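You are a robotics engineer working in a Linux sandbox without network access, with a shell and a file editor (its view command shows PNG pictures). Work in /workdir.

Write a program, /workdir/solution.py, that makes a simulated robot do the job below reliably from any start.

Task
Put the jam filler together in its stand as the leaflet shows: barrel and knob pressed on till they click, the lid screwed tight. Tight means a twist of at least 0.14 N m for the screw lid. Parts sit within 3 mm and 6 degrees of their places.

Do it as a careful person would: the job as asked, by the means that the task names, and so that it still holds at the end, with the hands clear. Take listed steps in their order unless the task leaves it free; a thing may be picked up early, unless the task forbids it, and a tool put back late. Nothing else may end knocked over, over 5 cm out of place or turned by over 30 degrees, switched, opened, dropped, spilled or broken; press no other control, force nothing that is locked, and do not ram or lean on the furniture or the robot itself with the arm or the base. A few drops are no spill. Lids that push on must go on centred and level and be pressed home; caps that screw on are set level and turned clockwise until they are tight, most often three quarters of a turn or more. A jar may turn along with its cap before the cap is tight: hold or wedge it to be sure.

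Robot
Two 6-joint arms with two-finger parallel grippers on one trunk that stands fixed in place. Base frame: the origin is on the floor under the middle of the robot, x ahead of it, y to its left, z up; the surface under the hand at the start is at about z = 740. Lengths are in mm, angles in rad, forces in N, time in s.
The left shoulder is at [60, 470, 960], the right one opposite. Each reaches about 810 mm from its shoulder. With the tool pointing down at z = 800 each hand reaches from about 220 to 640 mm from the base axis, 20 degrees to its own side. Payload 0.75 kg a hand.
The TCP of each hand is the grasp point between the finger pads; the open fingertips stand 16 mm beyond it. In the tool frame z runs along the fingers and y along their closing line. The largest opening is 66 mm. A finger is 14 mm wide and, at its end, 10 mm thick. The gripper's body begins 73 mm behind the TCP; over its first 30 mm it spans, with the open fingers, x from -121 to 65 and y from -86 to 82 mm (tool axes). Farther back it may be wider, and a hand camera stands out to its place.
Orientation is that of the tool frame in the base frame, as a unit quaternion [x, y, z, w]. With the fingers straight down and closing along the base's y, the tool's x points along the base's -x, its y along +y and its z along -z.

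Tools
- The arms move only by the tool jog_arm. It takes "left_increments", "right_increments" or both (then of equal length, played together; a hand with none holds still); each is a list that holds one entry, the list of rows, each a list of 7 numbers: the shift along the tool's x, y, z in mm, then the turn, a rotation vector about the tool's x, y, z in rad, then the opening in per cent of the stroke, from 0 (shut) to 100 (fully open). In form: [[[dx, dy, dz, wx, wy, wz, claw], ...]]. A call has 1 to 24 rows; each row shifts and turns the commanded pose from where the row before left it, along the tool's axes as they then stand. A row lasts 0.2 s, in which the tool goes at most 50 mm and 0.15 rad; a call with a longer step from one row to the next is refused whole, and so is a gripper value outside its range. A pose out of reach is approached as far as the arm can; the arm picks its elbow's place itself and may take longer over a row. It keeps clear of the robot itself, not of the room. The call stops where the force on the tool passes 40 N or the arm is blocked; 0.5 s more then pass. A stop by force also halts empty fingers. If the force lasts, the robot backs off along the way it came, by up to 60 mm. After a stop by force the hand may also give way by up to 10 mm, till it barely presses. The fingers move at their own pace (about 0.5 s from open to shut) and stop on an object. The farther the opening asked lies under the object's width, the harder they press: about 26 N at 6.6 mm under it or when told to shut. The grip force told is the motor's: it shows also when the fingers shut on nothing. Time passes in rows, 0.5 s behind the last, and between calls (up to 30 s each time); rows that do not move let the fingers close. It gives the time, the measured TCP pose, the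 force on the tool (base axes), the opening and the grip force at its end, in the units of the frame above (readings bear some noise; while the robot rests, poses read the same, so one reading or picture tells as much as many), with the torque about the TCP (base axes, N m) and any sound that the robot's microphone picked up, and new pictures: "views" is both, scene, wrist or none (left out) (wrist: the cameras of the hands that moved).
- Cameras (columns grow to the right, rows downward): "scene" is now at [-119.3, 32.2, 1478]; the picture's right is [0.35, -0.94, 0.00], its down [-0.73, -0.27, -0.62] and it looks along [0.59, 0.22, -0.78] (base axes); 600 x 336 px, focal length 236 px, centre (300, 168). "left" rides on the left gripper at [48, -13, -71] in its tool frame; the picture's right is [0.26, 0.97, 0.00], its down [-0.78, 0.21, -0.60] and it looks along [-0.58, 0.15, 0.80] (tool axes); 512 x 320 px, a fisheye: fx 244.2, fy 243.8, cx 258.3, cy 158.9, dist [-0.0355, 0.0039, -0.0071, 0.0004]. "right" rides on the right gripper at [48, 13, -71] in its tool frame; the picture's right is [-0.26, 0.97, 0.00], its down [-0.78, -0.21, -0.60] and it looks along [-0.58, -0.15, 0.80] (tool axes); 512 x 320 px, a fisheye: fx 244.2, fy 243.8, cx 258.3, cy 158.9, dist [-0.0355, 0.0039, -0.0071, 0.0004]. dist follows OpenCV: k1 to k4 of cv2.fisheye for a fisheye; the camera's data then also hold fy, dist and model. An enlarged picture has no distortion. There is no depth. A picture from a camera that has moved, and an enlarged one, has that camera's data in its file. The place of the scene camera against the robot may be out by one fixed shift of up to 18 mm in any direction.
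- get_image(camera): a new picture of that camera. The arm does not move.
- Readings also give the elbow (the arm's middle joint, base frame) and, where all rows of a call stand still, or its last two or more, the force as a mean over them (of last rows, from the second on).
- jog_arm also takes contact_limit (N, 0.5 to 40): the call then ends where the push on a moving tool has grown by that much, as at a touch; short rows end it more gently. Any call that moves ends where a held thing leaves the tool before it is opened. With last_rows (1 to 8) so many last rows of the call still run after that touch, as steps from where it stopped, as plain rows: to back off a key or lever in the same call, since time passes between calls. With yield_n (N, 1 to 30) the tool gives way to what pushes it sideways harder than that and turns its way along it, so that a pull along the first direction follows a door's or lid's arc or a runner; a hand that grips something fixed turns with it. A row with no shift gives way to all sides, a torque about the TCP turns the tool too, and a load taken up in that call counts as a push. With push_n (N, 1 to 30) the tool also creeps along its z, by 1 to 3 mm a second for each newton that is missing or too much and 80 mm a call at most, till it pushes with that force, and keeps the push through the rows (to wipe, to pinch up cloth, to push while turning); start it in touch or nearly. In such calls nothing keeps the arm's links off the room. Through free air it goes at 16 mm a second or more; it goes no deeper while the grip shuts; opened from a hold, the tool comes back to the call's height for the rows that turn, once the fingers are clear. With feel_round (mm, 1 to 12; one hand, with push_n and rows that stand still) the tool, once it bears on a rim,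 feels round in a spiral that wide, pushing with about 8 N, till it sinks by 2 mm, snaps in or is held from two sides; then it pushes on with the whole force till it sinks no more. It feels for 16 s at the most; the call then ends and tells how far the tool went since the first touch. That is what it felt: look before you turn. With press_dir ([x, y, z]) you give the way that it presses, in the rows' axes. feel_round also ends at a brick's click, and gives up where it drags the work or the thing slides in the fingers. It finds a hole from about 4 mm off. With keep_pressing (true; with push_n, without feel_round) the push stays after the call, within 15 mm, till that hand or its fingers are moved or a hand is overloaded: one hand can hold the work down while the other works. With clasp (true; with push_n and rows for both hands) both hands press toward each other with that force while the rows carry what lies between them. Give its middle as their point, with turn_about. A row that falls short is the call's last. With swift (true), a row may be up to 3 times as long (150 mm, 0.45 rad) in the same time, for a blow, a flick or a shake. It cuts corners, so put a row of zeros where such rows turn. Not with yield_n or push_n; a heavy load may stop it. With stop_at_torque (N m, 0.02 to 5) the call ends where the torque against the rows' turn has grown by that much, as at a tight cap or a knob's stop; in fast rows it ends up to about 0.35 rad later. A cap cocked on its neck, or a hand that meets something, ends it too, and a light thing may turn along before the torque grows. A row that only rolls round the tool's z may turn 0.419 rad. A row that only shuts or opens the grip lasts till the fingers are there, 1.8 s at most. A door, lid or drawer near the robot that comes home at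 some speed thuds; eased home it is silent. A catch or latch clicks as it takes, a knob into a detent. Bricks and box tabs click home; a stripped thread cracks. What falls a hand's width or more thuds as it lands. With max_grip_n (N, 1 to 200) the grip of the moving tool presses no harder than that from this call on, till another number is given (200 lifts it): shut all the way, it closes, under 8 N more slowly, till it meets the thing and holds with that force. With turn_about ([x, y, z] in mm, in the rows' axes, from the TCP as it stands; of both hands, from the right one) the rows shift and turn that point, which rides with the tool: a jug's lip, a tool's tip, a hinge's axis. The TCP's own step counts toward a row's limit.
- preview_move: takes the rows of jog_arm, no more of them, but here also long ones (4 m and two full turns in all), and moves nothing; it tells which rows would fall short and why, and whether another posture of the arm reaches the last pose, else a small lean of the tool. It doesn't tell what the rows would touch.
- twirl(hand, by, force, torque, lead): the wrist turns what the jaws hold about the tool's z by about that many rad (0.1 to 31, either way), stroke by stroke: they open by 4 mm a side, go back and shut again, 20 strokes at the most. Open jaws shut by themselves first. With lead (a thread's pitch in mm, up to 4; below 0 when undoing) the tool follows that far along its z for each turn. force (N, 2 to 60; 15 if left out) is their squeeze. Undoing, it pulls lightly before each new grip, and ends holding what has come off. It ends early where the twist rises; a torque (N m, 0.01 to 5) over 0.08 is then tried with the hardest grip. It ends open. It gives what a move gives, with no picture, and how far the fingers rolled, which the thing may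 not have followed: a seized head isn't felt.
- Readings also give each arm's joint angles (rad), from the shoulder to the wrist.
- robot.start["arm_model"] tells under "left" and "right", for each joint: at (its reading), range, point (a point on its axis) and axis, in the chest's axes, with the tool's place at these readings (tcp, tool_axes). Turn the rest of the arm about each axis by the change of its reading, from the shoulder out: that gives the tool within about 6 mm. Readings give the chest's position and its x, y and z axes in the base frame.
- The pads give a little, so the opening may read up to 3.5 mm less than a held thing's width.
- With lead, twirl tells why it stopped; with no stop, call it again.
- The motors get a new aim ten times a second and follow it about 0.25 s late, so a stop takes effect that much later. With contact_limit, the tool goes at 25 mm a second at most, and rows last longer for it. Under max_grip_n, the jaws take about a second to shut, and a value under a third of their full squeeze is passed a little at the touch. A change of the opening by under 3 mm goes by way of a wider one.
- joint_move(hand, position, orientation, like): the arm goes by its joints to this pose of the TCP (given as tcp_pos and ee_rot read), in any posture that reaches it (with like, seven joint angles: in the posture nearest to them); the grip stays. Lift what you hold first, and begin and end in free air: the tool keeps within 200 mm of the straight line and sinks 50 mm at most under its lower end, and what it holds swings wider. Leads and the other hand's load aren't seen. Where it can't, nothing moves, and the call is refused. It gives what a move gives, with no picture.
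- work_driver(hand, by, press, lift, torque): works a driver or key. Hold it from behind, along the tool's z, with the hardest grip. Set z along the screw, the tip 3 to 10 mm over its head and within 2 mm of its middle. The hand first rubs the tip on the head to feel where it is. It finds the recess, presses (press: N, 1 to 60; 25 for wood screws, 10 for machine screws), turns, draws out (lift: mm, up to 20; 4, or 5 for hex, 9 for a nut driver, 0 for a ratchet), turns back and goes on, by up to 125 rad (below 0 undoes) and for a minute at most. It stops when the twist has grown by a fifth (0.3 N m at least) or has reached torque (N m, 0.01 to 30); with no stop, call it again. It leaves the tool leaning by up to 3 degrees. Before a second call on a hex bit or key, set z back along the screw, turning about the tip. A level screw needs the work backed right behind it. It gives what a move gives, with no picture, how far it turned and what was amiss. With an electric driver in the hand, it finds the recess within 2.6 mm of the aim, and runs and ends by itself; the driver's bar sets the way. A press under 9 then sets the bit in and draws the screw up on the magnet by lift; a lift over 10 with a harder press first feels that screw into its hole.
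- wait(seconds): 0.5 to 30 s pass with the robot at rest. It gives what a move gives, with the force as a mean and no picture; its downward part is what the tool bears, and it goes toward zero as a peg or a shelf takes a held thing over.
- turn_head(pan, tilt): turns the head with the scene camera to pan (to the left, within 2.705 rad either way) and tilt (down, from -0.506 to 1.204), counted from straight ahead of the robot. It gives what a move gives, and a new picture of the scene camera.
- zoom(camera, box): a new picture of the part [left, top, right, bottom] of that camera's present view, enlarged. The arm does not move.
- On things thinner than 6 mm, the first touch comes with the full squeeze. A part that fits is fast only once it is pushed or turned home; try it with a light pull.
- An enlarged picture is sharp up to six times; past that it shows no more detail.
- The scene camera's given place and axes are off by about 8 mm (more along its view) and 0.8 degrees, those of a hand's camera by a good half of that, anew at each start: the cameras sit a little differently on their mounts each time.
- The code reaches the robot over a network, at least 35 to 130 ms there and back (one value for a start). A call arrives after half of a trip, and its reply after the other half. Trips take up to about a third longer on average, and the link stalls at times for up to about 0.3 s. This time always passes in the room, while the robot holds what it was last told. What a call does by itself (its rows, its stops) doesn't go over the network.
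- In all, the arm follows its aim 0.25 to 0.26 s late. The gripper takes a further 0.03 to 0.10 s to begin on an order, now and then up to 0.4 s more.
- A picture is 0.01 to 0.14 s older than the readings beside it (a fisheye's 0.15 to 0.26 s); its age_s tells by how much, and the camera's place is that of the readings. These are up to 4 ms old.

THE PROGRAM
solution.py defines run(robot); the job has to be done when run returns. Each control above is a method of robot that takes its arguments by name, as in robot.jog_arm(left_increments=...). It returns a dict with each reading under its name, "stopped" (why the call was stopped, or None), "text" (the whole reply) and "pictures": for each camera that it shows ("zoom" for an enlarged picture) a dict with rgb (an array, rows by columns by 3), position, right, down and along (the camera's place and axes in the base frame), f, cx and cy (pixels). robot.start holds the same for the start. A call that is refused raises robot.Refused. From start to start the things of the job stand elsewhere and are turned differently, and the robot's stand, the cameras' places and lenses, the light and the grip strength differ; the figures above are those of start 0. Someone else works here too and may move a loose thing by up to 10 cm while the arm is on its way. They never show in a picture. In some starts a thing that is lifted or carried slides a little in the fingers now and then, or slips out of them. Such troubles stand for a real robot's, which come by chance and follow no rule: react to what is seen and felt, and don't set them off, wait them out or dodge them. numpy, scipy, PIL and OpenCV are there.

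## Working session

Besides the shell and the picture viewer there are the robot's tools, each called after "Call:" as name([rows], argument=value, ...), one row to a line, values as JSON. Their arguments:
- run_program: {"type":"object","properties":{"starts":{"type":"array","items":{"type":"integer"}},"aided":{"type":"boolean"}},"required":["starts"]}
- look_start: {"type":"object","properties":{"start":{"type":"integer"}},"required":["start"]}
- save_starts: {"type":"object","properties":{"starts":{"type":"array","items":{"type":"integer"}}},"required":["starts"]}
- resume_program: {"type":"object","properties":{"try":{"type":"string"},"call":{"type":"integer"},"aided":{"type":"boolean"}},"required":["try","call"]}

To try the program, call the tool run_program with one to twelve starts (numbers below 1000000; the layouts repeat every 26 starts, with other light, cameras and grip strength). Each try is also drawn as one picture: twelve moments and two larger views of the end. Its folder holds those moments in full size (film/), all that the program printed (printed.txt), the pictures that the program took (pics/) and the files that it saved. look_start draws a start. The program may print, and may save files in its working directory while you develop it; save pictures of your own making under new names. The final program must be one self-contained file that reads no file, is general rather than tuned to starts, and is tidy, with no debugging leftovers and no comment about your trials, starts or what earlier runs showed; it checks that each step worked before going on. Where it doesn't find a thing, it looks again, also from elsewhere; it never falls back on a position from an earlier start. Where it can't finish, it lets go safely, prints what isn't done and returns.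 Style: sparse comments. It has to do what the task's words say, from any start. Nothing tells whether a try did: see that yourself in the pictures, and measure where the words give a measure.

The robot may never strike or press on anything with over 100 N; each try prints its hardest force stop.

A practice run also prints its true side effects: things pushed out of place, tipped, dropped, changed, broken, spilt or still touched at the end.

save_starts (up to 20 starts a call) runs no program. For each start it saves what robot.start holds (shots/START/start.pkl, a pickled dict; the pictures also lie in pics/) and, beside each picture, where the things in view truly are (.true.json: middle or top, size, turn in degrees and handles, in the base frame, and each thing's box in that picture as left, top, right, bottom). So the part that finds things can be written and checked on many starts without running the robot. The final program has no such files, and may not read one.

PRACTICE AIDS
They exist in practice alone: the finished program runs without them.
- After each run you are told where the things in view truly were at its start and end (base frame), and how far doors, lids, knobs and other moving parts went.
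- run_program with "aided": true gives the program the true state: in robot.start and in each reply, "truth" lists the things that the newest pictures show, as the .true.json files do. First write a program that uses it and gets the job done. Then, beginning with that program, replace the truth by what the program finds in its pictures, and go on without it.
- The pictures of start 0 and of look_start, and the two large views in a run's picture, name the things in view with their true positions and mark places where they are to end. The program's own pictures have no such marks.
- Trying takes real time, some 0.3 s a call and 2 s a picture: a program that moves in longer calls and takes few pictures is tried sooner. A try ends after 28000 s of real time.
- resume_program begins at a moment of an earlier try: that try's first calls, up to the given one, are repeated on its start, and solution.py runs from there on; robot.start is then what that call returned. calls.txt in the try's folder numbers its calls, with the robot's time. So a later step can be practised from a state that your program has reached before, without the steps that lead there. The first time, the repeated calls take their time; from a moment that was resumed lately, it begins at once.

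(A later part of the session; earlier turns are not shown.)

Call:
run_program(starts=[0,5,7,8,12,13,15,18,22,25,17,21])

```text
start 0: the program ran to its end; ended at 350 s after 132 calls; force stops 0; side effects: none; picture: runs/028_start0/film.png
truly, at the start (base frame, mm): filler stand middle [434.0, -158.0, 782.0], turned -121.0 degrees; long nozzle middle [534.0, 315.0, 781.0], turned 104.0 degrees; piston middle [477.0, -25.0, 796.0], turned 44.0 degrees; stop collar middle [600.0, 58.0, 751.0], turned -106.0 degrees; barrel middle [338.0, 176.0, 763.0], turned 79.0 degrees; screw lid middle [389.0, 319.0, 751.0], turned 1.0 degrees; knob middle [353.0, 69.0, 751.0], turned 69.0 degrees; drying board middle [501.0, 160.0, 777.0], turned -93.0 degrees
truly, at the end (base frame, mm): filler stand middle [434.0, -158.0, 782.0], turned -121.0 degrees; long nozzle middle [595.0, 316.0, 781.0], turned 91.0 degrees; piston middle [477.0, -25.0, 796.0], turned 44.0 degrees; stop collar middle [600.0, 58.0, 751.0], turned -106.0 degrees; barrel middle [338.0, 176.0, 763.0], turned 79.0 degrees; screw lid middle [389.0, 319.0, 751.0], turned 1.0 degrees; knob middle [353.0, 69.0, 751.0], turned 69.0 degrees
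Stopped, as no hand can bring the nozzle to the stand. Not fitted: nozzle, barrel, piston, lid, collar, knob.

start 5: the program ran to its end; ended at 710 s after 572 calls; force stops 0; side effects: none; picture: runs/028_start5/film.png
truly, at the start (base frame, mm): filler stand middle [522.0, -222.0, 782.0], turned -113.0 degrees; long nozzle middle [496.0, 152.0, 790.0], turned 34.0 degrees; piston middle [593.0, 177.0, 796.0], turned 144.0 degrees; stop collar middle [538.0, 2.0, 746.0], turned -146.0 degrees; barrel middle [436.0, 385.0, 780.0], turned -16.0 degrees; screw lid middle [312.0, 216.0, 751.0], turned 32.0 degrees; knob middle [375.0, 129.0, 760.0], turned 140.0 degrees; drying board middle [440.0, 200.0, 777.0], turned -90.0 degrees
truly, at the end (base frame, mm): filler stand middle [522.0, -222.0, 782.0], turned -113.0 degrees; long nozzle middle [510.0, -217.0, 804.0], turned 14.0 degrees; piston middle [510.0, -217.0, 901.0], turned 69.0 degrees; stop collar middle [509.0, -217.0, 931.0], turned -162.0 degrees; barrel middle [510.0, -217.0, 875.0], turned -109.0 degrees; screw lid middle [510.0, -217.0, 914.0], turned -48.0 degrees; knob middle [510.0, -217.0, 959.0], turned 104.0 degrees
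The jam filler is put together.

start 7: the program ran to its end; ended at 679 s after 547 calls; force stops 0; side effects: none; picture: runs/028_start7/film.png
truly, at the start (base frame, mm): filler stand middle [382.0, -123.0, 782.0], turned -71.0 degrees; long nozzle middle [490.0, 231.0, 790.0], turned 30.0 degrees; piston middle [342.0, 41.0, 796.0], turned -85.0 degrees; stop collar middle [466.0, 399.0, 746.0], turned -19.0 degrees; barrel middle [603.0, 155.0, 763.0], turned -87.0 degrees; screw lid middle [299.0, 156.0, 751.0], turned 92.0 degrees; knob middle [525.0, 78.0, 760.0], turned -97.0 degrees; drying board middle [440.0, 200.0, 777.0], turned -90.0 degrees
truly, at the end (base frame, mm): filler stand middle [382.0, -123.0, 782.0], turned -71.0 degrees; long nozzle middle [370.0, -128.0, 804.0], turned 34.0 degrees; piston middle [370.0, -128.0, 901.0], turned -112.0 degrees; stop collar middle [370.0, -128.0, 931.0], turned -25.0 degrees; barrel middle [370.0, -128.0, 875.0], turned -146.0 degrees; screw lid middle [370.0, -128.0, 914.0], turned 67.0 degrees; knob middle [370.0, -128.0, 959.0], turned -162.0 degrees
The jam filler is put together.

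start 8: the program ran to its end; ended at 694 s after 566 calls; force stops 0; side effects: none; picture: runs/028_start8/film.png
truly, at the start (base frame, mm): filler stand middle [514.0, -247.0, 782.0], turned 127.0 degrees; long nozzle middle [502.0, 180.0, 790.0], turned 32.0 degrees; piston middle [610.0, 27.0, 766.0], turned -62.0 degrees; stop collar middle [339.0, 79.0, 753.0], turned -119.0 degrees; barrel middle [302.0, 210.0, 780.0], turned 16.0 degrees; screw lid middle [420.0, 322.0, 751.0], turned -24.0 degrees; knob middle [349.0, -121.0, 751.0], turned 106.0 degrees; drying board middle [440.0, 150.0, 777.0], turned -90.0 degrees; filler leaflet middle [751.0, -22.0, 873.0], turned -86.0 degrees
truly, at the end (base frame, mm): filler stand middle [514.0, -247.0, 782.0], turned 127.0 degrees; long nozzle middle [523.0, -240.0, 804.0], turned -176.0 degrees; piston middle [523.0, -240.0, 901.0], turned 57.0 degrees; stop collar middle [523.0, -240.0, 931.0], turned 91.0 degrees; barrel middle [523.0, -240.0, 875.0], turned -91.0 degrees; screw lid middle [523.0, -240.0, 914.0], turned -49.0 degrees; knob middle [523.0, -240.0, 959.0], turned 145.0 degrees
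The jam filler is put together.

start 12: the program ran to its end; ended at 401 s after 159 calls; force stops 0; side effects: none; picture: runs/028_start12/film.png
truly, at the start (base frame, mm): filler stand middle [510.0, -247.0, 782.0], turned -15.0 degrees; long nozzle middle [513.0, 299.0, 781.0], turned -117.0 degrees; piston middle [406.0, 60.0, 805.0], turned 62.0 degrees; stop collar middle [479.0, -34.0, 746.0], turned 40.0 degrees; barrel middle [607.0, 83.0, 763.0], turned -96.0 degrees; screw lid middle [425.0, 327.0, 751.0], turned -94.0 degrees; knob middle [367.0, 209.0, 760.0], turned -16.0 degrees; drying board middle [448.0, 138.0, 777.0], turned -91.0 degrees; filler leaflet middle [766.0, -22.0, 873.0], turned -91.0 degrees
truly, at the end (base frame, mm): filler stand middle [510.0, -247.0, 782.0], turned -15.0 degrees; long nozzle middle [312.0, 27.0, 757.0], turned -140.0 degrees; piston middle [406.0, 60.0, 805.0], turned 62.0 degrees; stop collar middle [479.0, -34.0, 746.0], turned 40.0 degrees; barrel middle [607.0, 83.0, 763.0], turned -96.0 degrees; screw lid middle [425.0, 327.0, 751.0], turned -94.0 degrees; knob middle [367.0, 209.0, 760.0], turned -16.0 degrees
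Stopped, as no hand can bring the nozzle to the stand. Not fitted: nozzle, barrel, piston, lid, collar, knob.

start 13: the program ran to its end; ended at 778 s after 609 calls; force stops 0; side effects: none; picture: runs/028_start13/film.png
truly, at the start (base frame, mm): filler stand middle [373.0, -199.0, 782.0], turned -17.0 degrees; long nozzle middle [562.0, 334.0, 781.0], turned 116.0 degrees; piston middle [338.0, -3.0, 796.0], turned -66.0 degrees; stop collar middle [567.0, 157.0, 746.0], turned -56.0 degrees; barrel middle [470.0, 78.0, 780.0], turned 30.0 degrees; screw lid middle [306.0, 141.0, 751.0], turned -52.0 degrees; knob middle [558.0, 52.0, 751.0], turned 173.0 degrees; drying board middle [440.0, 250.0, 777.0], turned -90.0 degrees; filler leaflet middle [742.0, 75.0, 873.0], turned -92.0 degrees
truly, at the end (base frame, mm): filler stand middle [373.0, -199.0, 782.0], turned -17.0 degrees; long nozzle middle [369.0, -211.0, 804.0], turned 43.0 degrees; piston middle [369.0, -212.0, 901.0], turned -110.0 degrees; stop collar middle [369.0, -211.0, 931.0], turned -115.0 degrees; barrel middle [369.0, -211.0, 875.0], turned -47.0 degrees; screw lid middle [369.0, -211.0, 914.0], turned -147.0 degrees; knob middle [369.0, -212.0, 959.0], turned 119.0 degrees
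The jam filler is put together.

start 15: the program ran to its end; ended at 337 s after 130 calls; force stops 0; side effects: none; picture: runs/028_start15/film.png
truly, at the start (base frame, mm): filler stand middle [382.0, 7.0, 782.0], turned 179.0 degrees; long nozzle middle [354.0, 206.0, 790.0], turned -72.0 degrees; piston middle [545.0, -75.0, 796.0], turned 46.0 degrees; stop collar middle [582.0, 339.0, 746.0], turned 101.0 degrees; barrel middle [461.0, 222.0, 789.0], turned 131.0 degrees; screw lid middle [306.0, 296.0, 751.0], turned -64.0 degrees; knob middle [374.0, 376.0, 760.0], turned 27.0 degrees; drying board middle [440.0, 250.0, 777.0], turned -90.0 degrees
truly, at the end (base frame, mm): filler stand middle [382.0, 7.0, 782.0], turned 179.0 degrees; long nozzle middle [385.0, 280.0, 790.0], turned 30.0 degrees; piston middle [545.0, -75.0, 796.0], turned 46.0 degrees; stop collar middle [582.0, 339.0, 746.0], turned 101.0 degrees; barrel middle [461.0, 222.0, 789.0], turned 131.0 degrees; screw lid middle [306.0, 296.0, 751.0], turned -64.0 degrees; knob middle [374.0, 376.0, 760.0], turned 27.0 degrees
Stopped, as no hand can bring the nozzle to the stand. Not fitted: nozzle, barrel, piston, lid, collar, knob.

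start 18: the program ran to its end; ended at 341 s after 128 calls; force stops 0; side effects: none; picture: runs/028_start18/film.png
truly, at the start (base frame, mm): filler stand middle [494.0, -193.0, 782.0], turned 78.0 degrees; long nozzle middle [566.0, 238.0, 781.0], turned -62.0 degrees; piston middle [530.0, 146.0, 805.0], turned -64.0 degrees; stop collar middle [428.0, 54.0, 746.0], turned -88.0 degrees; barrel middle [369.0, 387.0, 780.0], turned -176.0 degrees; screw lid middle [615.0, 341.0, 751.0], turned -108.0 degrees; knob middle [320.0, 140.0, 755.0], turned -101.0 degrees; drying board middle [440.0, 200.0, 777.0], turned -90.0 degrees; filler leaflet middle [751.0, 63.0, 873.0], turned -96.0 degrees
truly, at the end (base frame, mm): filler stand middle [494.0, -193.0, 782.0], turned 78.0 degrees; long nozzle middle [628.0, 144.0, 781.0], turned 131.0 degrees; piston middle [530.0, 146.0, 805.0], turned -64.0 degrees; stop collar middle [428.0, 54.0, 746.0], turned -88.0 degrees; barrel middle [369.0, 387.0, 780.0], turned -176.0 degrees; screw lid middle [615.0, 341.0, 751.0], turned -108.0 degrees; knob middle [320.0, 140.0, 755.0], turned -101.0 degrees
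Stopped, as no hand can bring the nozzle to the stand. Not fitted: nozzle, barrel, piston, lid, collar, knob.

start 22: the program ran to its end; ended at 906 s after 705 calls; force stops 0; side effects: none; picture: runs/028_start22/film.png
truly, at the start (base frame, mm): filler stand middle [551.0, -173.0, 782.0], turned 12.0 degrees; long nozzle middle [379.0, 118.0, 781.0], turned -55.0 degrees; piston middle [462.0, 433.0, 752.0], turned 4.0 degrees; stop collar middle [563.0, 114.0, 755.0], turned -135.0 degrees; barrel middle [629.0, 373.0, 763.0], turned 133.0 degrees; screw lid middle [352.0, 312.0, 751.0], turned -90.0 degrees; knob middle [499.0, 17.0, 751.0], turned -20.0 degrees; drying board middle [490.0, 200.0, 777.0], turned -90.0 degrees; filler leaflet middle [770.0, 22.0, 873.0], turned -88.0 degrees
truly, at the end (base frame, mm): filler stand middle [551.0, -173.0, 782.0], turned 12.0 degrees; long nozzle middle [553.0, -185.0, 804.0], turned 142.0 degrees; piston middle [553.0, -185.0, 901.0], turned 84.0 degrees; stop collar middle [553.0, -185.0, 931.0], turned 148.0 degrees; barrel middle [553.0, -185.0, 875.0], turned -9.0 degrees; screw lid middle [553.0, -185.0, 914.0], turned 160.0 degrees; knob middle [553.0, -185.0, 959.0], turned -41.0 degrees
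The jam filler is put together.

start 25: the program ran to its end; ended at 769 s after 677 calls; force stops 0; side effects: none; picture: runs/028_start25/film.png
truly, at the start (base frame, mm): filler stand middle [527.0, -148.0, 782.0], turned 103.0 degrees; long nozzle middle [564.0, 134.0, 790.0], turned 108.0 degrees; piston middle [356.0, 315.0, 796.0], turned 123.0 degrees; stop collar middle [464.0, 254.0, 755.0], turned -107.0 degrees; barrel middle [530.0, 334.0, 780.0], turned -63.0 degrees; screw lid middle [377.0, 169.0, 756.0], turned -79.0 degrees; knob middle [488.0, 52.0, 760.0], turned 110.0 degrees; drying board middle [490.0, 150.0, 777.0], turned -90.0 degrees
truly, at the end (base frame, mm): filler stand middle [527.0, -148.0, 782.0], turned 103.0 degrees; long nozzle middle [539.0, -146.0, 804.0], turned 168.0 degrees; piston middle [539.0, -147.0, 901.0], turned 106.0 degrees; stop collar middle [538.0, -147.0, 931.0], turned -158.0 degrees; barrel middle [539.0, -146.0, 875.0], turned -120.0 degrees; screw lid middle [539.0, -146.0, 914.0], turned 19.0 degrees; knob middle [539.0, -147.0, 959.0], turned 100.0 degrees
The jam filler is put together.

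start 17: the program ran to its end; ended at 789 s after 623 calls; force stops 0; side effects: none; picture: runs/028_start17/film.png
truly, at the start (base frame, mm): filler stand middle [490.0, -160.0, 782.0], turned 143.0 degrees; long nozzle middle [352.0, 302.0, 781.0], turned -70.0 degrees; piston middle [358.0, 167.0, 796.0], turned -178.0 degrees; stop collar middle [459.0, 155.0, 755.0], turned 39.0 degrees; barrel middle [631.0, 250.0, 780.0], turned 22.0 degrees; screw lid middle [503.0, 328.0, 760.0], turned -3.0 degrees; knob middle [423.0, 319.0, 760.0], turned 1.0 degrees; drying board middle [490.0, 200.0, 777.0], turned -90.0 degrees
truly, at the end (base frame, mm): filler stand middle [490.0, -160.0, 782.0], turned 143.0 degrees; long nozzle middle [498.0, -150.0, 804.0], turned -110.0 degrees; piston middle [498.0, -150.0, 901.0], turned 128.0 degrees; stop collar middle [498.0, -150.0, 931.0], turned -15.0 degrees; barrel middle [498.0, -150.0, 875.0], turned -56.0 degrees; screw lid middle [498.0, -150.0, 914.0], turned -60.0 degrees; knob middle [498.0, -150.0, 959.0], turned -131.0 degrees
The jam filler is put together.

start 21: the program ran to its end; ended at 683 s after 558 calls; force stops 0; side effects: none; picture: runs/028_start21/film.png
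truly, at the start (base frame, mm): filler stand middle [508.0, -204.0, 782.0], turned 120.0 degrees; long nozzle middle [539.0, 76.0, 781.0], turned -100.0 degrees; piston middle [555.0, -51.0, 796.0], turned -15.0 degrees; stop collar middle [299.0, 113.0, 746.0], turned -44.0 degrees; barrel middle [537.0, 384.0, 780.0], turned -173.0 degrees; screw lid middle [397.0, 40.0, 760.0], turned 47.0 degrees; knob middle [601.0, 225.0, 751.0], turned -48.0 degrees; drying board middle [440.0, 150.0, 777.0], turned -90.0 degrees
truly, at the end (base frame, mm): filler stand middle [507.0, -204.0, 782.0], turned 120.0 degrees; long nozzle middle [519.0, -198.0, 804.0], turned -141.0 degrees; piston middle [518.0, -198.0, 901.0], turned -47.0 degrees; stop collar middle [518.0, -198.0, 931.0], turned -122.0 degrees; barrel middle [519.0, -198.0, 875.0], turned 73.0 degrees; screw lid middle [519.0, -198.0, 914.0], turned -4.0 degrees; knob middle [518.0, -198.0, 959.0], turned -102.0 degrees
The jam filler is put together.
```

```bash
cd /workdir && python3 dev/summ.py 028
```

```text
028_start0 F sur0.66col cal0.75rig sig0.12noz 
    | noz:L40 **TROUBLE the nozzle is not where it was** **TROUBLE no hand can bring the nozzle to the stand** **TROUBLE no hand can bring the nozzle to the stand** **TROUBLE no hand can bring the nozzle to the stand** **TROUBLE no hand can bring the nozzle to the stand** **TROUBLE no hand can bring the nozzle to the stand** **TROUBLE no hand can bring the nozzle to the stand** **TROUBLE no hand can bring the nozzle to the stand** CRASH <run_path>.Trouble: no hand can bring the nozzle to the stand
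028_start5 F21.1 sur0.6pis cal0.7rig sig0.19noz loa0.7 ass0.57 ins0.68lid 
    | noz:L60> | noz:R40 **TROUBLE the nozzle is not where it was** | noz:R40 i0.0 | bar:L0> | bar:R10 snap@9 i0.6 | pis:L20> | pis:R10 i0.4 | lid:L0> | lid:R20 i5.9 str0/27 T131/0.29 i0.3 | col:R30 i-0.4 | kno:R30 snap@low i1.1 DONE
028_start7 F32.3 sur0.61bar cal0.68lef sig0.7lid loa0.72 ass0.66 ins0.66pis 
    | noz:L30 i-0.0 | bar:L110> | bar:L60> | bar:R20 snap@15 i-0.3 | pis:R10 i1.1 | lid:L0> | lid:R20 i6.4 str0/27 T131/0.29 i0.4 | col:L0> | col:R20 i-1.0 | kno:L20> | kno:R20 snap@low i-1.9 DONE
028_start8 F19.7 sur0.7pis cal0.67rig sig0.6pis loa0.67 ass0.59 ins0.55lid 
    | noz:L-40> | noz:R40 i-0.1 | bar:L10> | bar:R10 snap@12 i0.7 | pis:L120> | pis:R70> | pis:R10 i0.1 | lid:L10> | lid:R10 i5.8 str0/27 T131/0.30 i0.1 | col:R30 i-1.6 | kno:R20 snap@low i-1.4 DONE
028_start12 F32.7 sur0.53noz cal0.65rig sig0.24noz loa0.7 
    | noz:L70> | noz:R40 **TROUBLE the nozzle is not where it was** **TROUBLE no hand can bring the nozzle to the stand** **TROUBLE no hand can bring the nozzle to the stand** **TROUBLE no hand can bring the nozzle to the stand** **TROUBLE no hand can bring the nozzle to the stand** **TROUBLE no hand can bring the nozzle to the stand** **TROUBLE no hand can bring the nozzle to the stand** **TROUBLE no hand can bring the nozzle to the stand** CRASH <run_path>.Trouble: no hand can bring the nozzle to the stand
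028_start13 F20.3 sur0.73noz cal0.69lef sig0.25noz loa0.72 ass0.67 ins0.62lid 
    | noz:L40> | noz:R40 **TROUBLE the nozzle is not where it was** | noz:L-50> | noz:R40 i-0.1 | bar:L20> | bar:R10 snap@15 i0.4 | pis:R10 i1.2 | lid:L0> | lid:R20 i6.2 str0/27 T131/0.35 i0.0 | col:L20> | col:R10 i-0.3 | kno:L30> | kno:R20 snap@low i-1.5 DONE
028_start15 F sur0.74bar cal0.65lef sig0.13noz 
    | noz:L20 **TROUBLE the nozzle is not where it was** **TROUBLE no hand can bring the nozzle to the stand** **TROUBLE no hand can bring the nozzle to the stand** **TROUBLE no hand can bring the nozzle to the stand** **TROUBLE no hand can bring the nozzle to the stand** **TROUBLE no hand can bring the nozzle to the stand** **TROUBLE no hand can bring the nozzle to the stand** **TROUBLE no hand can bring the nozzle to the stand** CRASH <run_path>.Trouble: no hand can bring the nozzle to the stand
028_start17 F29.6 sur0.66bar cal0.69lef sig0.1lid loa0.74 ass0.64 ins0.72noz 
    | noz:L-30> | noz:R40 i-0.0 | bar:L20> | bar:R10 snap@9 i0.2 | pis:L0> | pis:R20 i-0.2 | lid:L10> route-4 | lid:R20 **TROUBLE the lid is not where it was** | lid:R10 i6.4 str0/27 T131/0.27 i0.7 | col:L10> | col:R20 i-0.6 | kno:L10> | kno:R20 snap@low i-1.5 DONE
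028_start18 F sur0.48noz cal0.67rig sig0.3noz 
    | noz:L60> **TROUBLE the nozzle is not where it was** **TROUBLE no hand can bring the nozzle to the stand** **TROUBLE no hand can bring the nozzle to the stand** **TROUBLE no hand can bring the nozzle to the stand** **TROUBLE no hand can bring the nozzle to the stand** **TROUBLE no hand can bring the nozzle to the stand** **TROUBLE no hand can bring the nozzle to the stand** **TROUBLE no hand can bring the nozzle to the stand** CRASH <run_path>.Trouble: no hand can bring the nozzle to the stand
028_start21 F33.2 sur0.66bar cal0.76rig sig0.09kno loa0.67 ass0.57 ins0.68lid 
    | noz:L-30> | noz:R40 i-0.1 | bar:L10> | bar:R10 snap@15 i0.6 | pis:R20 i1.1 | lid:R20 i7.3 str0/27 T132/0.25 i0.2 | col:R30 i-0.2 | kno:L20> **TROUBLE the knob is not where it was** | kno:L20> | kno:R20 snap@low i-0.6 DONE
028_start22 F33.4 sur0.62lid cal0.67rig sig0.12noz loa0.63 ass0.58 ins0.57lid 
    | noz:R30 **TROUBLE the nozzle is not where it was** | noz:L-70> | noz:R40 i-0.0 | bar:L110> | bar:R60> | bar:R10 snap@12 i0.9 | pis:L70> | pis:R20 i-0.2 | lid:L0> | lid:R20 i6.3 str4/14 **TROUBLE the right hand does not get to its place** **TROUBLE no hand can bring the lid to the stand** i2.4 str0/27 T40/0.25 i0.4 | col:L20> | col:R20 i-1.7 | kno:R30 snap@low i-1.1 DONE
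028_start25 F32.9 sur0.64bar cal0.74lef sig0.67bar loa0.64 ass0.66 ins0.7noz 
    | noz:L-30> | noz:R40 i-0.0 | bar:L10> | bar:R10 snap@9 i-0.2 | pis:L10> | pis:R20 i-0.0 | lid:L20> | lid:R20 i7.0 str4/12 T136/0.28 i1.2 | col:L10> route-2 | col:R20 i-0.7 | kno:R30 snap@low i-0.8 DONE
```

```bash
cd /workdir && ls && wc -l src/* && cat src/60_planner.py
```

```text
build.sh
dev
pics
runs
shots
solution.py
src
start0
tools
   98 src/10_geometry.py
  167 src/20_shapes.py
   45 src/25_models.py
  187 src/30_view.py
  299 src/35_things.py
   47 src/40_kinematics.py
  238 src/50_arm.py
  176 src/60_planner.py
  192 src/70_workplace.py
  357 src/80_job.py
 1806 total


# ---------------------------------------------------------------- planning

PINCH = np.array([2.0, 0.0, 10.0])
STANDOFF = 55.0
LEANS = deg(np.arange(-180, 180, 10))
GRASPS = np.array([[pose(R=tool_axes(spin, lean)) @ pose(-PINCH) for spin in deg(np.arange(0, 360, 10))]
                   for lean in LEANS])


def spread(width):
    """How far the fingers open to take something this wide."""
    return min(WIDEST, width + 24)


def moved(hands, shifts):
    hands = hands.copy()
    hands[..., :3, 3] += shifts
    return hands


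class Planner:
    """Chooses grasps, places to put a part down on the way, and routes."""

    def __init__(self, counter, arms):
        self.counter, self.arms = counter, arms
        self.failed = []

    def room(self, arm, hands, opening, part=None):
        """The least gap round hand and forearm, leaving out that part. The fingers may come near the ground."""
        balls = arm.balls(hands, opening)
        floor = balls[..., 2] - balls[..., 3] - self.counter.ground(balls[..., :3], 6)
        floor[..., :10] = 8 + 5 * floor[..., :10]
        return np.minimum(floor.min(-1), self.counter.clearance(balls, [part]))

    def options(self, arm, part, T, fitting=False):
        """For each grip and lean: the cost of the best way round the part to hold it at T, and that hand pose."""
        T = levelled(T)
        hands = np.array([T @ pose(Z * height) @ GRASPS for height, _ in part.grips])
        allowed = (hands[..., 2, 2] < -0.3) & (abs(hands[..., 2, 1]) < 0.3)
        if fitting:
            allowed[1:] = False
            allowed[:, (LEANS < part.leans[0]) | (LEANS > part.leans[1])] = False
        costs = np.full(allowed.shape, np.inf)
        for i, (_, width) in enumerate(part.grips):
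            if not len(at := hands[i][allowed[i]]):
                continue
            stations = np.array([at, moved(at, -STANDOFF * at[:, :3, 2]), moved(at, Z * (part.entry + 30 if fitting else 40))])
            q = inverse(arm.shoulder, stations) - arm.offsets
            free = margin(q).min(0)
            good = (free > 0.04) & (np.ptp(q, axis=0).max(-1) < 0.8)
            if not good.any():
                continue
            at, q, stations = at[good], q[0, good], stations[:, good]
            room = self.room(arm, stations[:2], spread(width), part).min(0)
            body = arm.balls(at, spread(width))[:, 10:]
            room = np.minimum(room, 8 + (part.shape.gap(apply(inv(T), body[..., :3])) - body[..., 3]).min(-1))
            cost = (4 * (1 - room / 25).clip(0) ** 2 + 2 * (1 - free[good] / 0.4).clip(0) ** 2 + 0.3 * q[:, 3] ** 2
                    + 0.05 * q[:, 5] ** 2 + 20 * at[:, 2, 1] ** 2 + 2 * (1 + at[:, 2, 2]) + 2 * at[:, 2, 0].clip(0) + 0.3 * i)
            cost += sum(2.5 * (np.einsum("nij,ij->n", at[:, :3, :3], R) > 2.85) for R in self.failed)
            costs[(i, *np.array(np.nonzero(allowed[i]))[:, good])] = np.where(room > 3, cost, np.inf)
        if fitting:
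            costs += 6 * (LEANS - part.leans.mean())[:, None] ** 2
        best = costs.argmin(2)[..., None]
        return np.take_along_axis(costs, best, 2)[..., 0], np.take_along_axis(hands, best[..., None, None], 2)[:, :, 0]

    def spots(self, part, R, count):
        """Free, even places within both arms' reach where the part could rest turned so."""
        counter = self.counter
        grid = np.array([(x, y, TABLE) for x in range(290, 600, 12) for y in range(-180, 240, 12)])
        body = (part.rims[::4] - part.shape.centre) @ R.T
        body[:, 2] -= body[:, 2].min()
        points = grid[:, None] + body
        grid[:, 2] = counter.ground(points, 10).max(1)
        even = (counter.ground(points, -10).min(1) == grid[:, 2]) & (counter.inland(points).min(1) > 20)
        grid = grid[even]
        room = counter.clearance(np.insert(grid[:, None] + body, 3, 0, -1), [part])
        far = np.max([np.linalg.norm((grid - arm.shoulder)[:, :2], axis=1) for arm in self.arms], 0)
        score = np.where(room > 10, room.clip(0, 55) - 0.3 * far.clip(570) + 0.3 * counter.inland(grid).clip(0, 110), -np.inf)
        for _ in range(count):
            if np.isfinite(score).any():
                spot = grid[score.argmax()]
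                score[np.linalg.norm(grid - spot, axis=1) < 45] = -np.inf
                T = pose(spot - R @ part.shape.centre, R)
                yield shifted(T, -Z * counter.hover(part, T)), 0.02 * max(0, 45 - room[(grid == spot).all(1)][0])

    def rests(self, part):
        """Poses in which the part could be put down, each with a cost."""
        upright = [] if part is self.counter.nozzle else list(self.spots(part, np.eye(3), 10))
        return upright + [(T, cost + (2 if part.shape.height > 30 else 8) + 0.5 * np.cos(a) ** 2) for a in deg(np.arange(0, 360, 20))
                          for T, cost in self.spots(part, rot(bearing(a) * part.lying), 3)]

    def plan(self, part, aside=False):
        """The first move of the cheapest way into the stand: arm, grasp, hand poses at both ends, and the rest if any.

        With aside, the move ends on the counter in any case.
        """
        def table(T, fitting=False):
            found = [self.options(arm, part, T, fitting) for arm in self.arms]
            return np.array([f[0] for f in found]), np.array([f[1] for f in found])

        ends = [(None, table(self.counter.seat(part), True), 0.0)]
        start = table(part.pose) if part.pose is not None else (np.full_like(ends[0][1][0], np.inf), ends[0][1][1])
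        for i, arm in enumerate(self.arms):
            if arm.part is part:
                start[0][(i, *arm.grasp)] = 0
        if aside or (start[0] + ends[0][1][0]).min() > 5:
            rests = [(T, table(T), cost + 3) for T, cost in self.rests(part)]
            costs = np.array([ends[0][1][0]] + [r[1][0] for r in rests]).reshape(len(rests) + 1, -1)
            links = np.array([(row + costs).min(1) for row in costs])
            onward = np.r_[0, np.full(len(rests), np.inf)]
            for _ in range(3):
                onward[1:] = (links[1:] + onward).min(1) + [r[2] for r in rests]
            ends = ends[aside:] + [(T, found, min(cost, 50) if aside else cost) for (T, found, _), cost in zip(rests, onward[1:])]
        rest, (costs, hands), cost = min(ends, key=lambda end: (start[0] + end[1][0]).min() + end[2])
        total = start[0] + costs + cost
        if not np.isfinite(total.min()):
            raise Trouble(f"no hand can bring the {part.name} to the stand")
        best = np.unravel_index(total.argmin(), total.shape)
        log(f"plan {part.name}: {self.arms[best[0]].side} grip {best[1]} lean {np.degrees(LEANS[best[2]]):.0f} cost {start[0][best]:.1f}+{costs[best]:.1f}+{cost:.1f}", None if rest is None else (rest[:3, 3], rest[:3, 2]))  # DBG
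        return self.arms[best[0]], best[1:], start[1][best], hands[best], rest

    def approach(self, part):
        """The arm and the hand pose that best get at the part in its seat."""
        found = [(arm, *self.options(arm, part, self.counter.seat(part), True)) for arm in self.arms]
        arm, costs, hands = min(found, key=lambda f: f[1].min() - 2 * f[0].is_near(self.counter.stand))
        if not np.isfinite(costs.min()):
            raise Trouble("no hand reaches the stand")
        return arm, hands[0, costs[0].argmin()]

    def stroke(self, top):
        """An arm, the point of its hand to set on this spot, and hand poses for a long clockwise turn about it."""
        turns = np.arange(27, -28, -1) / 10
        for pitch in deg([0, 4, 8, 13, 20, 28]):
            point = np.array([min(5.5, 25 * pitch), 0, 16])
            for arm in sorted(self.arms, key=lambda arm: not arm.is_near(self.counter.stand)):
                heading = np.arctan2(*(top - arm.shoulder)[1::-1])
                hands = np.array([pose(top, tool_axes(heading + turn, pitch)) @ pose(-point) for turn in turns])
                good = (margin(arm.joints(moved(hands, Z * 9))) > 0.03) & (self.counter.clearance(arm.balls(hands, 36)[:, 10:]) > 10)
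                span = np.minimum(np.cumprod(good[27::-1]).sum(), np.cumprod(good[27:]).sum()) - 1
                if span >= (12 if pitch < 0.3 else 6):
                    log(f"stroke {arm.side} pitch {np.degrees(pitch):.0f} span {span}")  # DBG
                    return arm, point, hands[27 - span:28 + span]
        raise Trouble("no hand can turn the lid")

    def gaps(self, arm, hands):
        """The least gap round the hand and its load at each of these poses."""
        room = self.room(arm, hands, arm.opening, arm.part)
        if arm.part:
            points = np.array([apply(hand @ arm.held, arm.part.rims[::3]) for hand in hands])
            floor = (points[..., 2] - self.counter.ground(points)).min(1)
            room = np.min([room, floor, self.counter.clearance(np.insert(points, 3, 2, -1), [arm.part])], 0)
        return room

    def route(self, arm, goal):
        """Joint readings to pass on the way to the goal, lifted as far as is needed to keep clear."""
        def above(T, height):
            return np.clip(arm.joints(shifted(T, Z * height)), LOWEST + 0.01, HIGHEST - 0.01)

        best = (-np.inf, None)
        lifts = (0, 40, 90, 150, 220)
        for first, last in sorted(((a, b) for a in lifts for b in lifts), key=sum):
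            route = [above(arm.hand, first)] * (first > 0) + [above(goal, last)] * (last > 0) + [arm.joints(goal)]
            path = np.vstack([np.linspace(a, b, int(abs(b - a).max() / 0.04) + 2) for a, b in zip([arm.q] + route, route)])
            hands = np.array([arm.tool(q + arm.offsets) for q in path])
            room = self.gaps(arm, hands)
            leeway = [room[i] - 3 + 0.25 * np.linalg.norm(hands[:, :3, 3] - hands[i, :3, 3], axis=1) for i in (0, -1)]
            spare = (room - np.minimum(np.minimum(*leeway), 35)).min()
            if spare >= 0:
                return route
            best = max(best, (spare, route), key=lambda b: b[0])
        log("  tight route", best[0])  # DBG
        if best[0] < -25:
            raise Trouble(f"the {arm.side} arm finds no clear way")
        return best[1]
```

```bash
cd /workdir && cat src/80_job.py
```

```text
# ---------------------------------------------------------------- taking and putting down

class Replan(Trouble):
    """A part was found again, but not as expected."""


class Handler(Workplace):
    def sight(self, arm, part, radius):
        """The part's pose as the hand's camera has it."""
        view = arm.look([cloud(apply(part.pose, part.shape.centre), 0.9 * part.shape.reach + 0.7 * radius)])
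        others = arm.screens() + self.counter.bodies([part, self.counter.leaflet])
        T, quality = view.find(part.shape, part.pose, radius, others, slack=(radius, 0.15))
        log(f"sight {part.name} {quality:.2f}", apply(T, part.shape.centre) - apply(part.pose, part.shape.centre), f"tilt {np.degrees(angle(T[:3, 2], Z)):.1f} hover {self.counter.hover(part, T):.1f}")  # DBG
        shot(view, [(part.shape, T)], f"sight {quality:.2f}", others, (part.pose, arm.hand, arm.opening))  # DBG
        if quality < 0.45:
            raise Trouble(f"the {part.name} is not where it was")
        T = part.righted(view, T, others)
        if angle(T[:3, 2], Z) < deg(4):
            T = turned(T, swing(T[:3, 2], Z), apply(T, part.shape.centre))
        return T

    def pick(self, arm, part, grasp, hand):
        within = inv(hand) @ part.pose
        self.planner.failed.append(hand[:3, :3])
        arm.grip(spread(part.grips[grasp[0]][1]))
        self.travel(arm, backed(hand, STANDOFF))
        for radius, short in ((25, 8), (8, 0)):
            before, part.pose = part.pose, self.sight(arm, part, radius)
            if angle(before[:3, 2], part.pose[:3, 2]) > deg(12):
                arm.line(backed(arm.hand, STANDOFF * (short == 0)))
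                raise Replan(f"the {part.name} lies otherwise than it seemed")
            hand = aimed(hand, within, part.pose)
            arm.line(backed(hand, short))
            arm.settle(backed(hand, short), PINCH, within=1.0 if short == 0 else 2.0, tries=4)
        on_stand = part.pose[2, 3] > TABLE + 15 and norm((part.pose - self.counter.stand.pose)[:2, 3]) < 40
        arm.grip(0)
        arm.part, arm.grasp, arm.held, arm.mishaps, part.pose = part, grasp, within, 0, None
        log(f"gripped {arm.opening} force {arm.reply[arm.side + '_gripper_force']}")  # DBG
        arm.line(shifted(arm.hand, Z * (self.counter.top - part.seat + 15 if on_stand else 35)))
        arm.feel_load()
        self.planner.failed.pop()

    def see_load(self, arm, view, radius):
        """Finds how the part sits in the fingers."""
        hand, shape, screens = arm.hand, arm.part.shape, arm.screens(with_part=False)
        T, quality = view.find(shape, hand @ arm.held, radius, screens, slack=(radius / 2, 0.15))
        if quality < 0.6:
            guesses = [hand @ turned(arm.held, rot(Y * a), PINCH) for a in deg([0, -10, 10, -20, 20, -32, 32])]
            T, quality = max([(T, quality)] + [view.find(shape, at, 20, screens, slack=(8, 0.15)) for at in guesses],
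                             key=lambda found: found[1])
        log(f"load {quality:.2f}", (inv(hand) @ T - arm.held)[:3, 3], np.degrees(rotvec(inv(hand) @ T @ inv(arm.held))))  # DBG
        shot(view, [(shape, T)], f"load {quality:.2f}", screens, (hand @ arm.held, hand, arm.opening))  # DBG
        if quality < 0.4:
            raise Trouble(f"the {arm.part.name} cannot be made out in the fingers")
        arm.held = inv(hand) @ T

    def load_points(self, arm, radius):
        rims = apply(arm.hand @ arm.held, arm.part.rims)
        return rims + radius * unit(rims - rims.mean(0))

    def release(self, arm):
        arm.press(arm.hand, 0)
        width, arm.part.pose, arm.part = arm.width, arm.hand @ arm.held, None
        arm.grip(spread(width))
        arm.line(backed(arm.hand, STANDOFF))

    def put_down(self, arm, rest, hand):
        """Sets the load on the counter; by touch alone if it cannot be made out in the fingers."""
        part, doubt = arm.part, 8
        self.travel(arm, shifted(hand, Z * 35))
        try:
            self.see_load(arm, arm.look([self.load_points(arm, 8)]), 12)
        except Trouble:
            doubt = 30
        hand = aimed(hand, arm.held, rest)
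        arm.line(shifted(hand, Z * (doubt + 3)))
        if arm.lower(hand, 10) > doubt:
            self.planner.failed.append(hand[:3, :3])
            raise Trouble(f"the {part.name} does not come down on the counter")
        self.release(arm)
        part.pose = shifted(part.pose, -Z * self.counter.hover(part, part.pose))


# ---------------------------------------------------------------- the job

class Job(Handler):
    def see_assembly(self, arm, view, T, radius, more=()):
        """The pose of the stand's axis, as given by the parts in it if there are enough of them."""
        counter = self.counter
        shape, others = counter.assembly(), arm.screens() + list(more)
        seen, quality = view.find(shape, T, radius, others, slack=(radius, 0.02))
        log(f"assembly {quality:.2f}", apply(seen, shape.centre) - apply(T, shape.centre), f"tilt {np.degrees(angle(seen[:3, 2], Z)):.1f}")  # DBG
        if len(counter.built) > 1:
            shape, others, T = counter.assembly(False), others + [(STAND, seen)], seen
            seen, match = view.find(shape, seen, 4, others, slack=(2, 0.02))
            log(f"  parts {match:.2f}", apply(seen, shape.centre) - apply(T, shape.centre), f"tilt {np.degrees(angle(seen[:3, 2], Z)):.1f}")  # DBG
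            quality = max(quality, match)
        shot(view, [(shape, seen)], f"assembly {quality:.2f}", others, (T, arm.hand, arm.opening))  # DBG
        if quality < 0.42:
            raise Trouble("the stand is not where it was")
        return seen

    def outlook(self, arm, over):
        """A hand pose near this one from which the camera sees the assembly well past the load."""
        shape, T = self.counter.assembly(), self.counter.stand.pose
        ahead = unit(over[:3, 2] * (1, 1, 0))
        scores = []
        for back, side, up in itertools.product((0, 35, 70), (0, -40, 40), (0, 30)):
            hand = shifted(over, -back * ahead + side * np.cross(Z, ahead) + up * Z)
            if margin(arm.joints(hand)) > 0.03 and self.planner.gaps(arm, hand[None])[0] > 10:
                eye = apply(hand @ arm.mount, arm.lens[:3, 3])
                points = apply(T, shape.edges(apply(inv(T), eye), 6)[0])
                points = points[(abs(arm.pixels(points, hand) - (256, 160)) < (245, 150)).all(1)]
                for other, at in arm.screens(hand) + [(shape, T)]:
                    points = points[~other.hides(apply(inv(at), points), apply(inv(at), eye))]
                scores.append((len(points) * np.exp(-norm((back, side, up)) / 150), hand))
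        return max(scores, key=lambda s: s[0], default=(0, over))[1]

    def line_up(self, arm, hand, T):
        """Brings the load just over where it goes in. Gives the hand's pose for the seat, and the stand's."""
        part, top = arm.part, self.counter.top
        mouth = Z * (top - part.seat - part.entry)
        for _ in range(4):
            hand = aimed(hand, arm.held, T @ pose(Z * part.seat))
            arm.settle(shifted(hand, T[:3, 2] * (part.entry + 6)), apply(arm.held, mouth))
            view = arm.look([self.load_points(arm, 2), cloud(apply(T, Z * (top - 25)), 45)])
            self.see_load(arm, view, 5)
            T = self.see_assembly(arm, view, T, 5)
            miss = apply(inv(T) @ arm.hand @ arm.held, mouth)
            log("miss", miss - Z * (top + 6))  # DBG
            if norm(miss[:2]) < 1.2:
                break
        return aimed(hand, arm.held, T @ pose(Z * part.seat)), T

    def fit_in(self, arm, hand):
        """Sets the load on the assembly, pressing it home if it clicks."""
        counter, part = self.counter, arm.part
        clear = Z * (counter.top - part.seat + 15)
        self.travel(arm, self.outlook(arm, shifted(hand, clear + 7 * Z)))
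        self.see_load(arm, arm.look([self.load_points(arm, 8)]), 12)
        view = arm.look([cloud(apply(counter.stand.pose, Z * (counter.top - 35)), 85)])
        T = self.see_assembly(arm, view, counter.stand.pose, 25)
        counter.set_stand(T)
        hand = aimed(hand, arm.held, T @ pose(Z * part.seat))
        arm.line(shifted(hand, clear))
        try:
            for offset in ((0, 0, 0), (0, 0, 0), (1.5, 0, 0), (-1.5, 0, 0), (0, 1.5, 0), (0, -1.5, 0)):
                hand, T = self.line_up(arm, hand, T)
                hand = shifted(hand, offset)
                arm.heard = ""
                if arm.lower(hand, 6, -T[:3, 2]) < part.proud:
                    break
                arm.line(shifted(arm.hand, Z * 6))
            else:
                raise Trouble(f"the {part.name} does not go in")
        except Trouble:
            arm.line(shifted(hand, clear))
            raise
        checkpoint(self, part.name + "_lowered", hand=hand, arm=arm.side)  # DBG
        if part.clicks:
            self.press_home(arm, part, hand)
        self.release(arm)
        counter.set_stand(T)

    def press_home(self, arm, part, hand):
        """Presses harder and harder till the part clicks, or the fingers slide past it."""
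        for force in (5, 9, 12, 15, 18, 21, 24):
            if "snap" in arm.heard or "click" in arm.heard or arm.hand[2, 3] < hand[2, 3] - 4:
                break
            arm.press(hand, force)
        part.clicked = "snap" in arm.heard or "click" in arm.heard

    def inspect(self, arm, part):
        """Looks at the part on the assembly. Gives how high it stands over its seat."""
        counter = self.counter
        view = arm.look([cloud(apply(counter.stand.pose, Z * (counter.top - 20)), 60), cloud(apply(part.pose, part.shape.centre), part.shape.reach + 8)])
        T = self.see_assembly(arm, view, counter.stand.pose, 12, [(part.shape, part.pose)])
        counter.set_stand(T)
        others = arm.screens() + [(counter.assembly(), T)]
        seat = T @ pose(Z * part.seat)
        seen, quality = max((view.find(part.shape, shifted(seat, Z * rise), 6, others, slack=(3, 0.08)) for rise in (0, 6)),
                            key=lambda found: found[1])
        off = apply(inv(seat) @ seen, part.shape.centre) - part.shape.centre
        log(f"inspect {part.name} {quality:.2f}", off, f"tilt {np.degrees(angle(seen[:3, 2], T[:3, 2])):.1f}"); shot(view, [(part.shape, seen)], f"inspect {quality:.2f}", others, (seat, arm.hand, arm.opening))  # DBG
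        part.pose = seen if part.clicked else part.righted(view, seen, others)
        if quality < 0.4 or not counter.is_mounted(part):
            raise Trouble(f"the {part.name} does not sit on the stand")
        return off[2]

    def push(self, arm, part, hand):
        """Presses the part home with the fingertips on its top."""
        hand = shifted(hand, part.pose[:3, 3] + Z * part.shape.height - apply(hand, (3, 0, 16)))
        arm.line(shifted(hand, Z * 12))
        arm.grip(part.pusher)
        arm.settle(shifted(hand, Z * 8), PINCH)
        arm.heard = ""
        arm.lower(hand, 14)
        self.press_home(arm, part, shifted(hand, -Z * 20))
        arm.line(shifted(hand, Z * 12))
        arm.grip(spread(part.grips[0][1]))
        arm.line(backed(arm.hand, 30))

    def screw(self, lid):
        """Turns the lid by its boss, the fingertips bearing on it so that the nozzle holds fast in the ring."""
        arm, point, hands = self.planner.stroke(lid.pose[:3, 3] + Z * 17)
        arm.grip(40)
        at, twists, hard = len(hands) // 2, [], 0
        self.travel(arm, shifted(hands[at], Z * 8))
        for turned_by in range(0, 400, len(hands)):
            for last in (at, 0):
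                arm.follow(arm.joints(moved(hands[last:at + 1][::-1], Z * 8)))
                arm.learn()
                if last == 0 or turned_by == 0:
                    lid.pose = self.sight(arm, lid, 12 if last else 6)
                    hands = moved(hands, lid.pose[:3, 3] + Z * 17 - apply(hands[0], point))
                    arm.settle(shifted(hands[last], Z * 6), point)
            arm.lower(hands[0], 8)
            arm.grip(0)
            if not 16 < arm.opening < 26:
                raise Trouble("the fingers missed the lid's boss")
            at = 0
            arm.press(hands[0], 10)
            while at < len(hands) - 1 and not lid.clicked:
                idle = np.median(twists[:12]) if len(twists) > 3 else 0.03
                snug = turned_by + at > 150 or (twists and twists[-1] > idle + 0.09)
                hard = hard + 1 if snug else 0
                at = min(at + (1 if snug else 6), len(hands) - 1)
                arm.press(hands[at], 20 if snug else 10)
                twists.append(arm.torque[2])
                twist = np.mean(twists[-3:]) - idle
                lid.clicked = hard >= 3 and twist > (0.24 if hard < 10 else 0.17)
            arm.press(hands[at], 0)
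            arm.grip(40)
            arm.line(shifted(arm.hand, Z * 8))
            if lid.clicked:
                log(f"tight after {turned_by + at} twist {twist:.2f} idle {idle:.2f}")  # DBG
                arm.follow(arm.joints(moved(hands[np.linspace(at, len(hands) // 2, 12).astype(int)], Z * 8)))
                return
        raise Trouble("the lid does not get tight")

    def finish(self, part):
        """Checks the part on the assembly, and presses or screws it home if need be."""
        counter = self.counter
        for _ in range(3):
            arm, hand = self.planner.approach(part)
            if angle(arm.hand[:3, 2], hand[:3, 2]) > deg(15) or norm((arm.hand - backed(hand, STANDOFF))[:3, 3]) > 25:
                arm.grip(spread(part.grips[0][1]))
                self.travel(arm, backed(hand, STANDOFF))
            rise = self.inspect(arm, part)
            if part is counter.lid and not part.clicked:
                self.screw(part)
            elif rise < (2.8 if part.clicked or not part.clicks else 1.2):
                counter.built.append(part)
                counter.set_stand(counter.stand.pose)
                return
            else:
                self.push(arm, part, hand)
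        raise Trouble(f"the {part.name} does not go home")

    def advance(self, part):
        """One move with the part: onto the assembly, or to a place where it can be grasped otherwise."""
        if part.pose is None and not any(arm.part for arm in self.arms):
            self.seek(part)
        if self.counter.is_mounted(part):
            return self.finish(part)
        arm, grasp, start, end, rest = self.planner.plan(part, any(arm.part and arm.mishaps > 1 for arm in self.arms))
        if not arm.part:
            self.pick(arm, part, grasp, start)
        if rest is None:
            self.fit_in(arm, end)
        else:
            self.put_down(arm, rest, end)
        checkpoint(self, part.name)  # DBG

    def get_clear(self, arm):
        """Backs an empty hand off what it may be touching. A hand with a load keeps it."""
        arm.read(self.robot.wait(seconds=1))
        arm.mishaps += 1
        if arm.has_lost:
            arm.part = None
        if not arm.part and not self.is_parked(arm):
            arm.grip(max(arm.opening + 16, 30))
            arm.go(np.clip(arm.joints(backed(arm.hand, 45)), LOWEST, HIGHEST))

    def install(self, part):
        self.in_work, self.planner.failed, troubled, setbacks = part, [], False, 0
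        for _ in range(30):
            try:
                if troubled:
                    for arm in self.arms:
                        self.get_clear(arm)
                    self.survey()
                troubled = False
                self.advance(part)
            except Replan as trouble:
                log("REPLAN", trouble)  # DBG
                self.planner.failed.pop()
            except (Trouble, self.robot.Refused) as trouble:
                log("TROUBLE", trouble); checkpoint(self, "trouble")  # DBG
                troubled, setbacks = True, setbacks + 1
                if setbacks > 7:
                    raise
            if part in self.counter.built:
                return
        raise Trouble(f"the {part.name} takes too many moves")

    def prepare(self):
        self.survey()
        right, left = self.arms
        self.calibrate(right, self.counter.stand, 260)
        self.calibrate(left, self.counter.board, 330)
        checkpoint(self, "calibrated")  # DBG

    def confirm(self):
        """A last look, with the hands away, at the whole filler in its stand."""
        shape, T = self.counter.assembly(), self.counter.stand.pose
        view = self.head_view(cloud(apply(T, Z * 115), 150))
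        seen, quality = view.find(shape, T, 25, slack=(20, 0.02))
        log(f"confirm {quality:.2f}", (seen - T)[:3, 3]); shot(view, [(shape, seen)], f"confirm {quality:.2f}")  # DBG
        if quality < 0.35:
            raise Trouble("the finished filler cannot be made out in the stand")

    def work(self):
        self.prepare()
        for part in self.counter.parts:
            self.install(part)
        for arm in self.arms:
            self.park(arm)
        self.confirm()

    def withdraw(self):
        """Puts down what is held and takes the hands away, as far as that can be done."""
        for arm in sorted(self.arms, key=lambda arm: arm.part is None):
            for _ in range(3):
                with suppress(Trouble, self.robot.Refused):
                    self.get_clear(arm)
                    if arm.part:
                        *_, hand, rest = self.planner.plan(arm.part, aside=True)
                        self.put_down(arm, rest, hand)
                    self.park(arm)
                    break


def run(robot):
    robot = Counting(robot)  # DBG
    job = Job(robot)
    try:
        job.work()
        print("The jam filler is put together.")
        log("DONE")  # DBG
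    except Exception as trouble:
        log(traceback.format_exc())  # DBG
        left = [part.name for part in job.counter.parts if part not in job.counter.built]
        print(f"Stopped, as {trouble}. Not fitted: {', '.join(left) or 'nothing'}.")
        job.withdraw()
```

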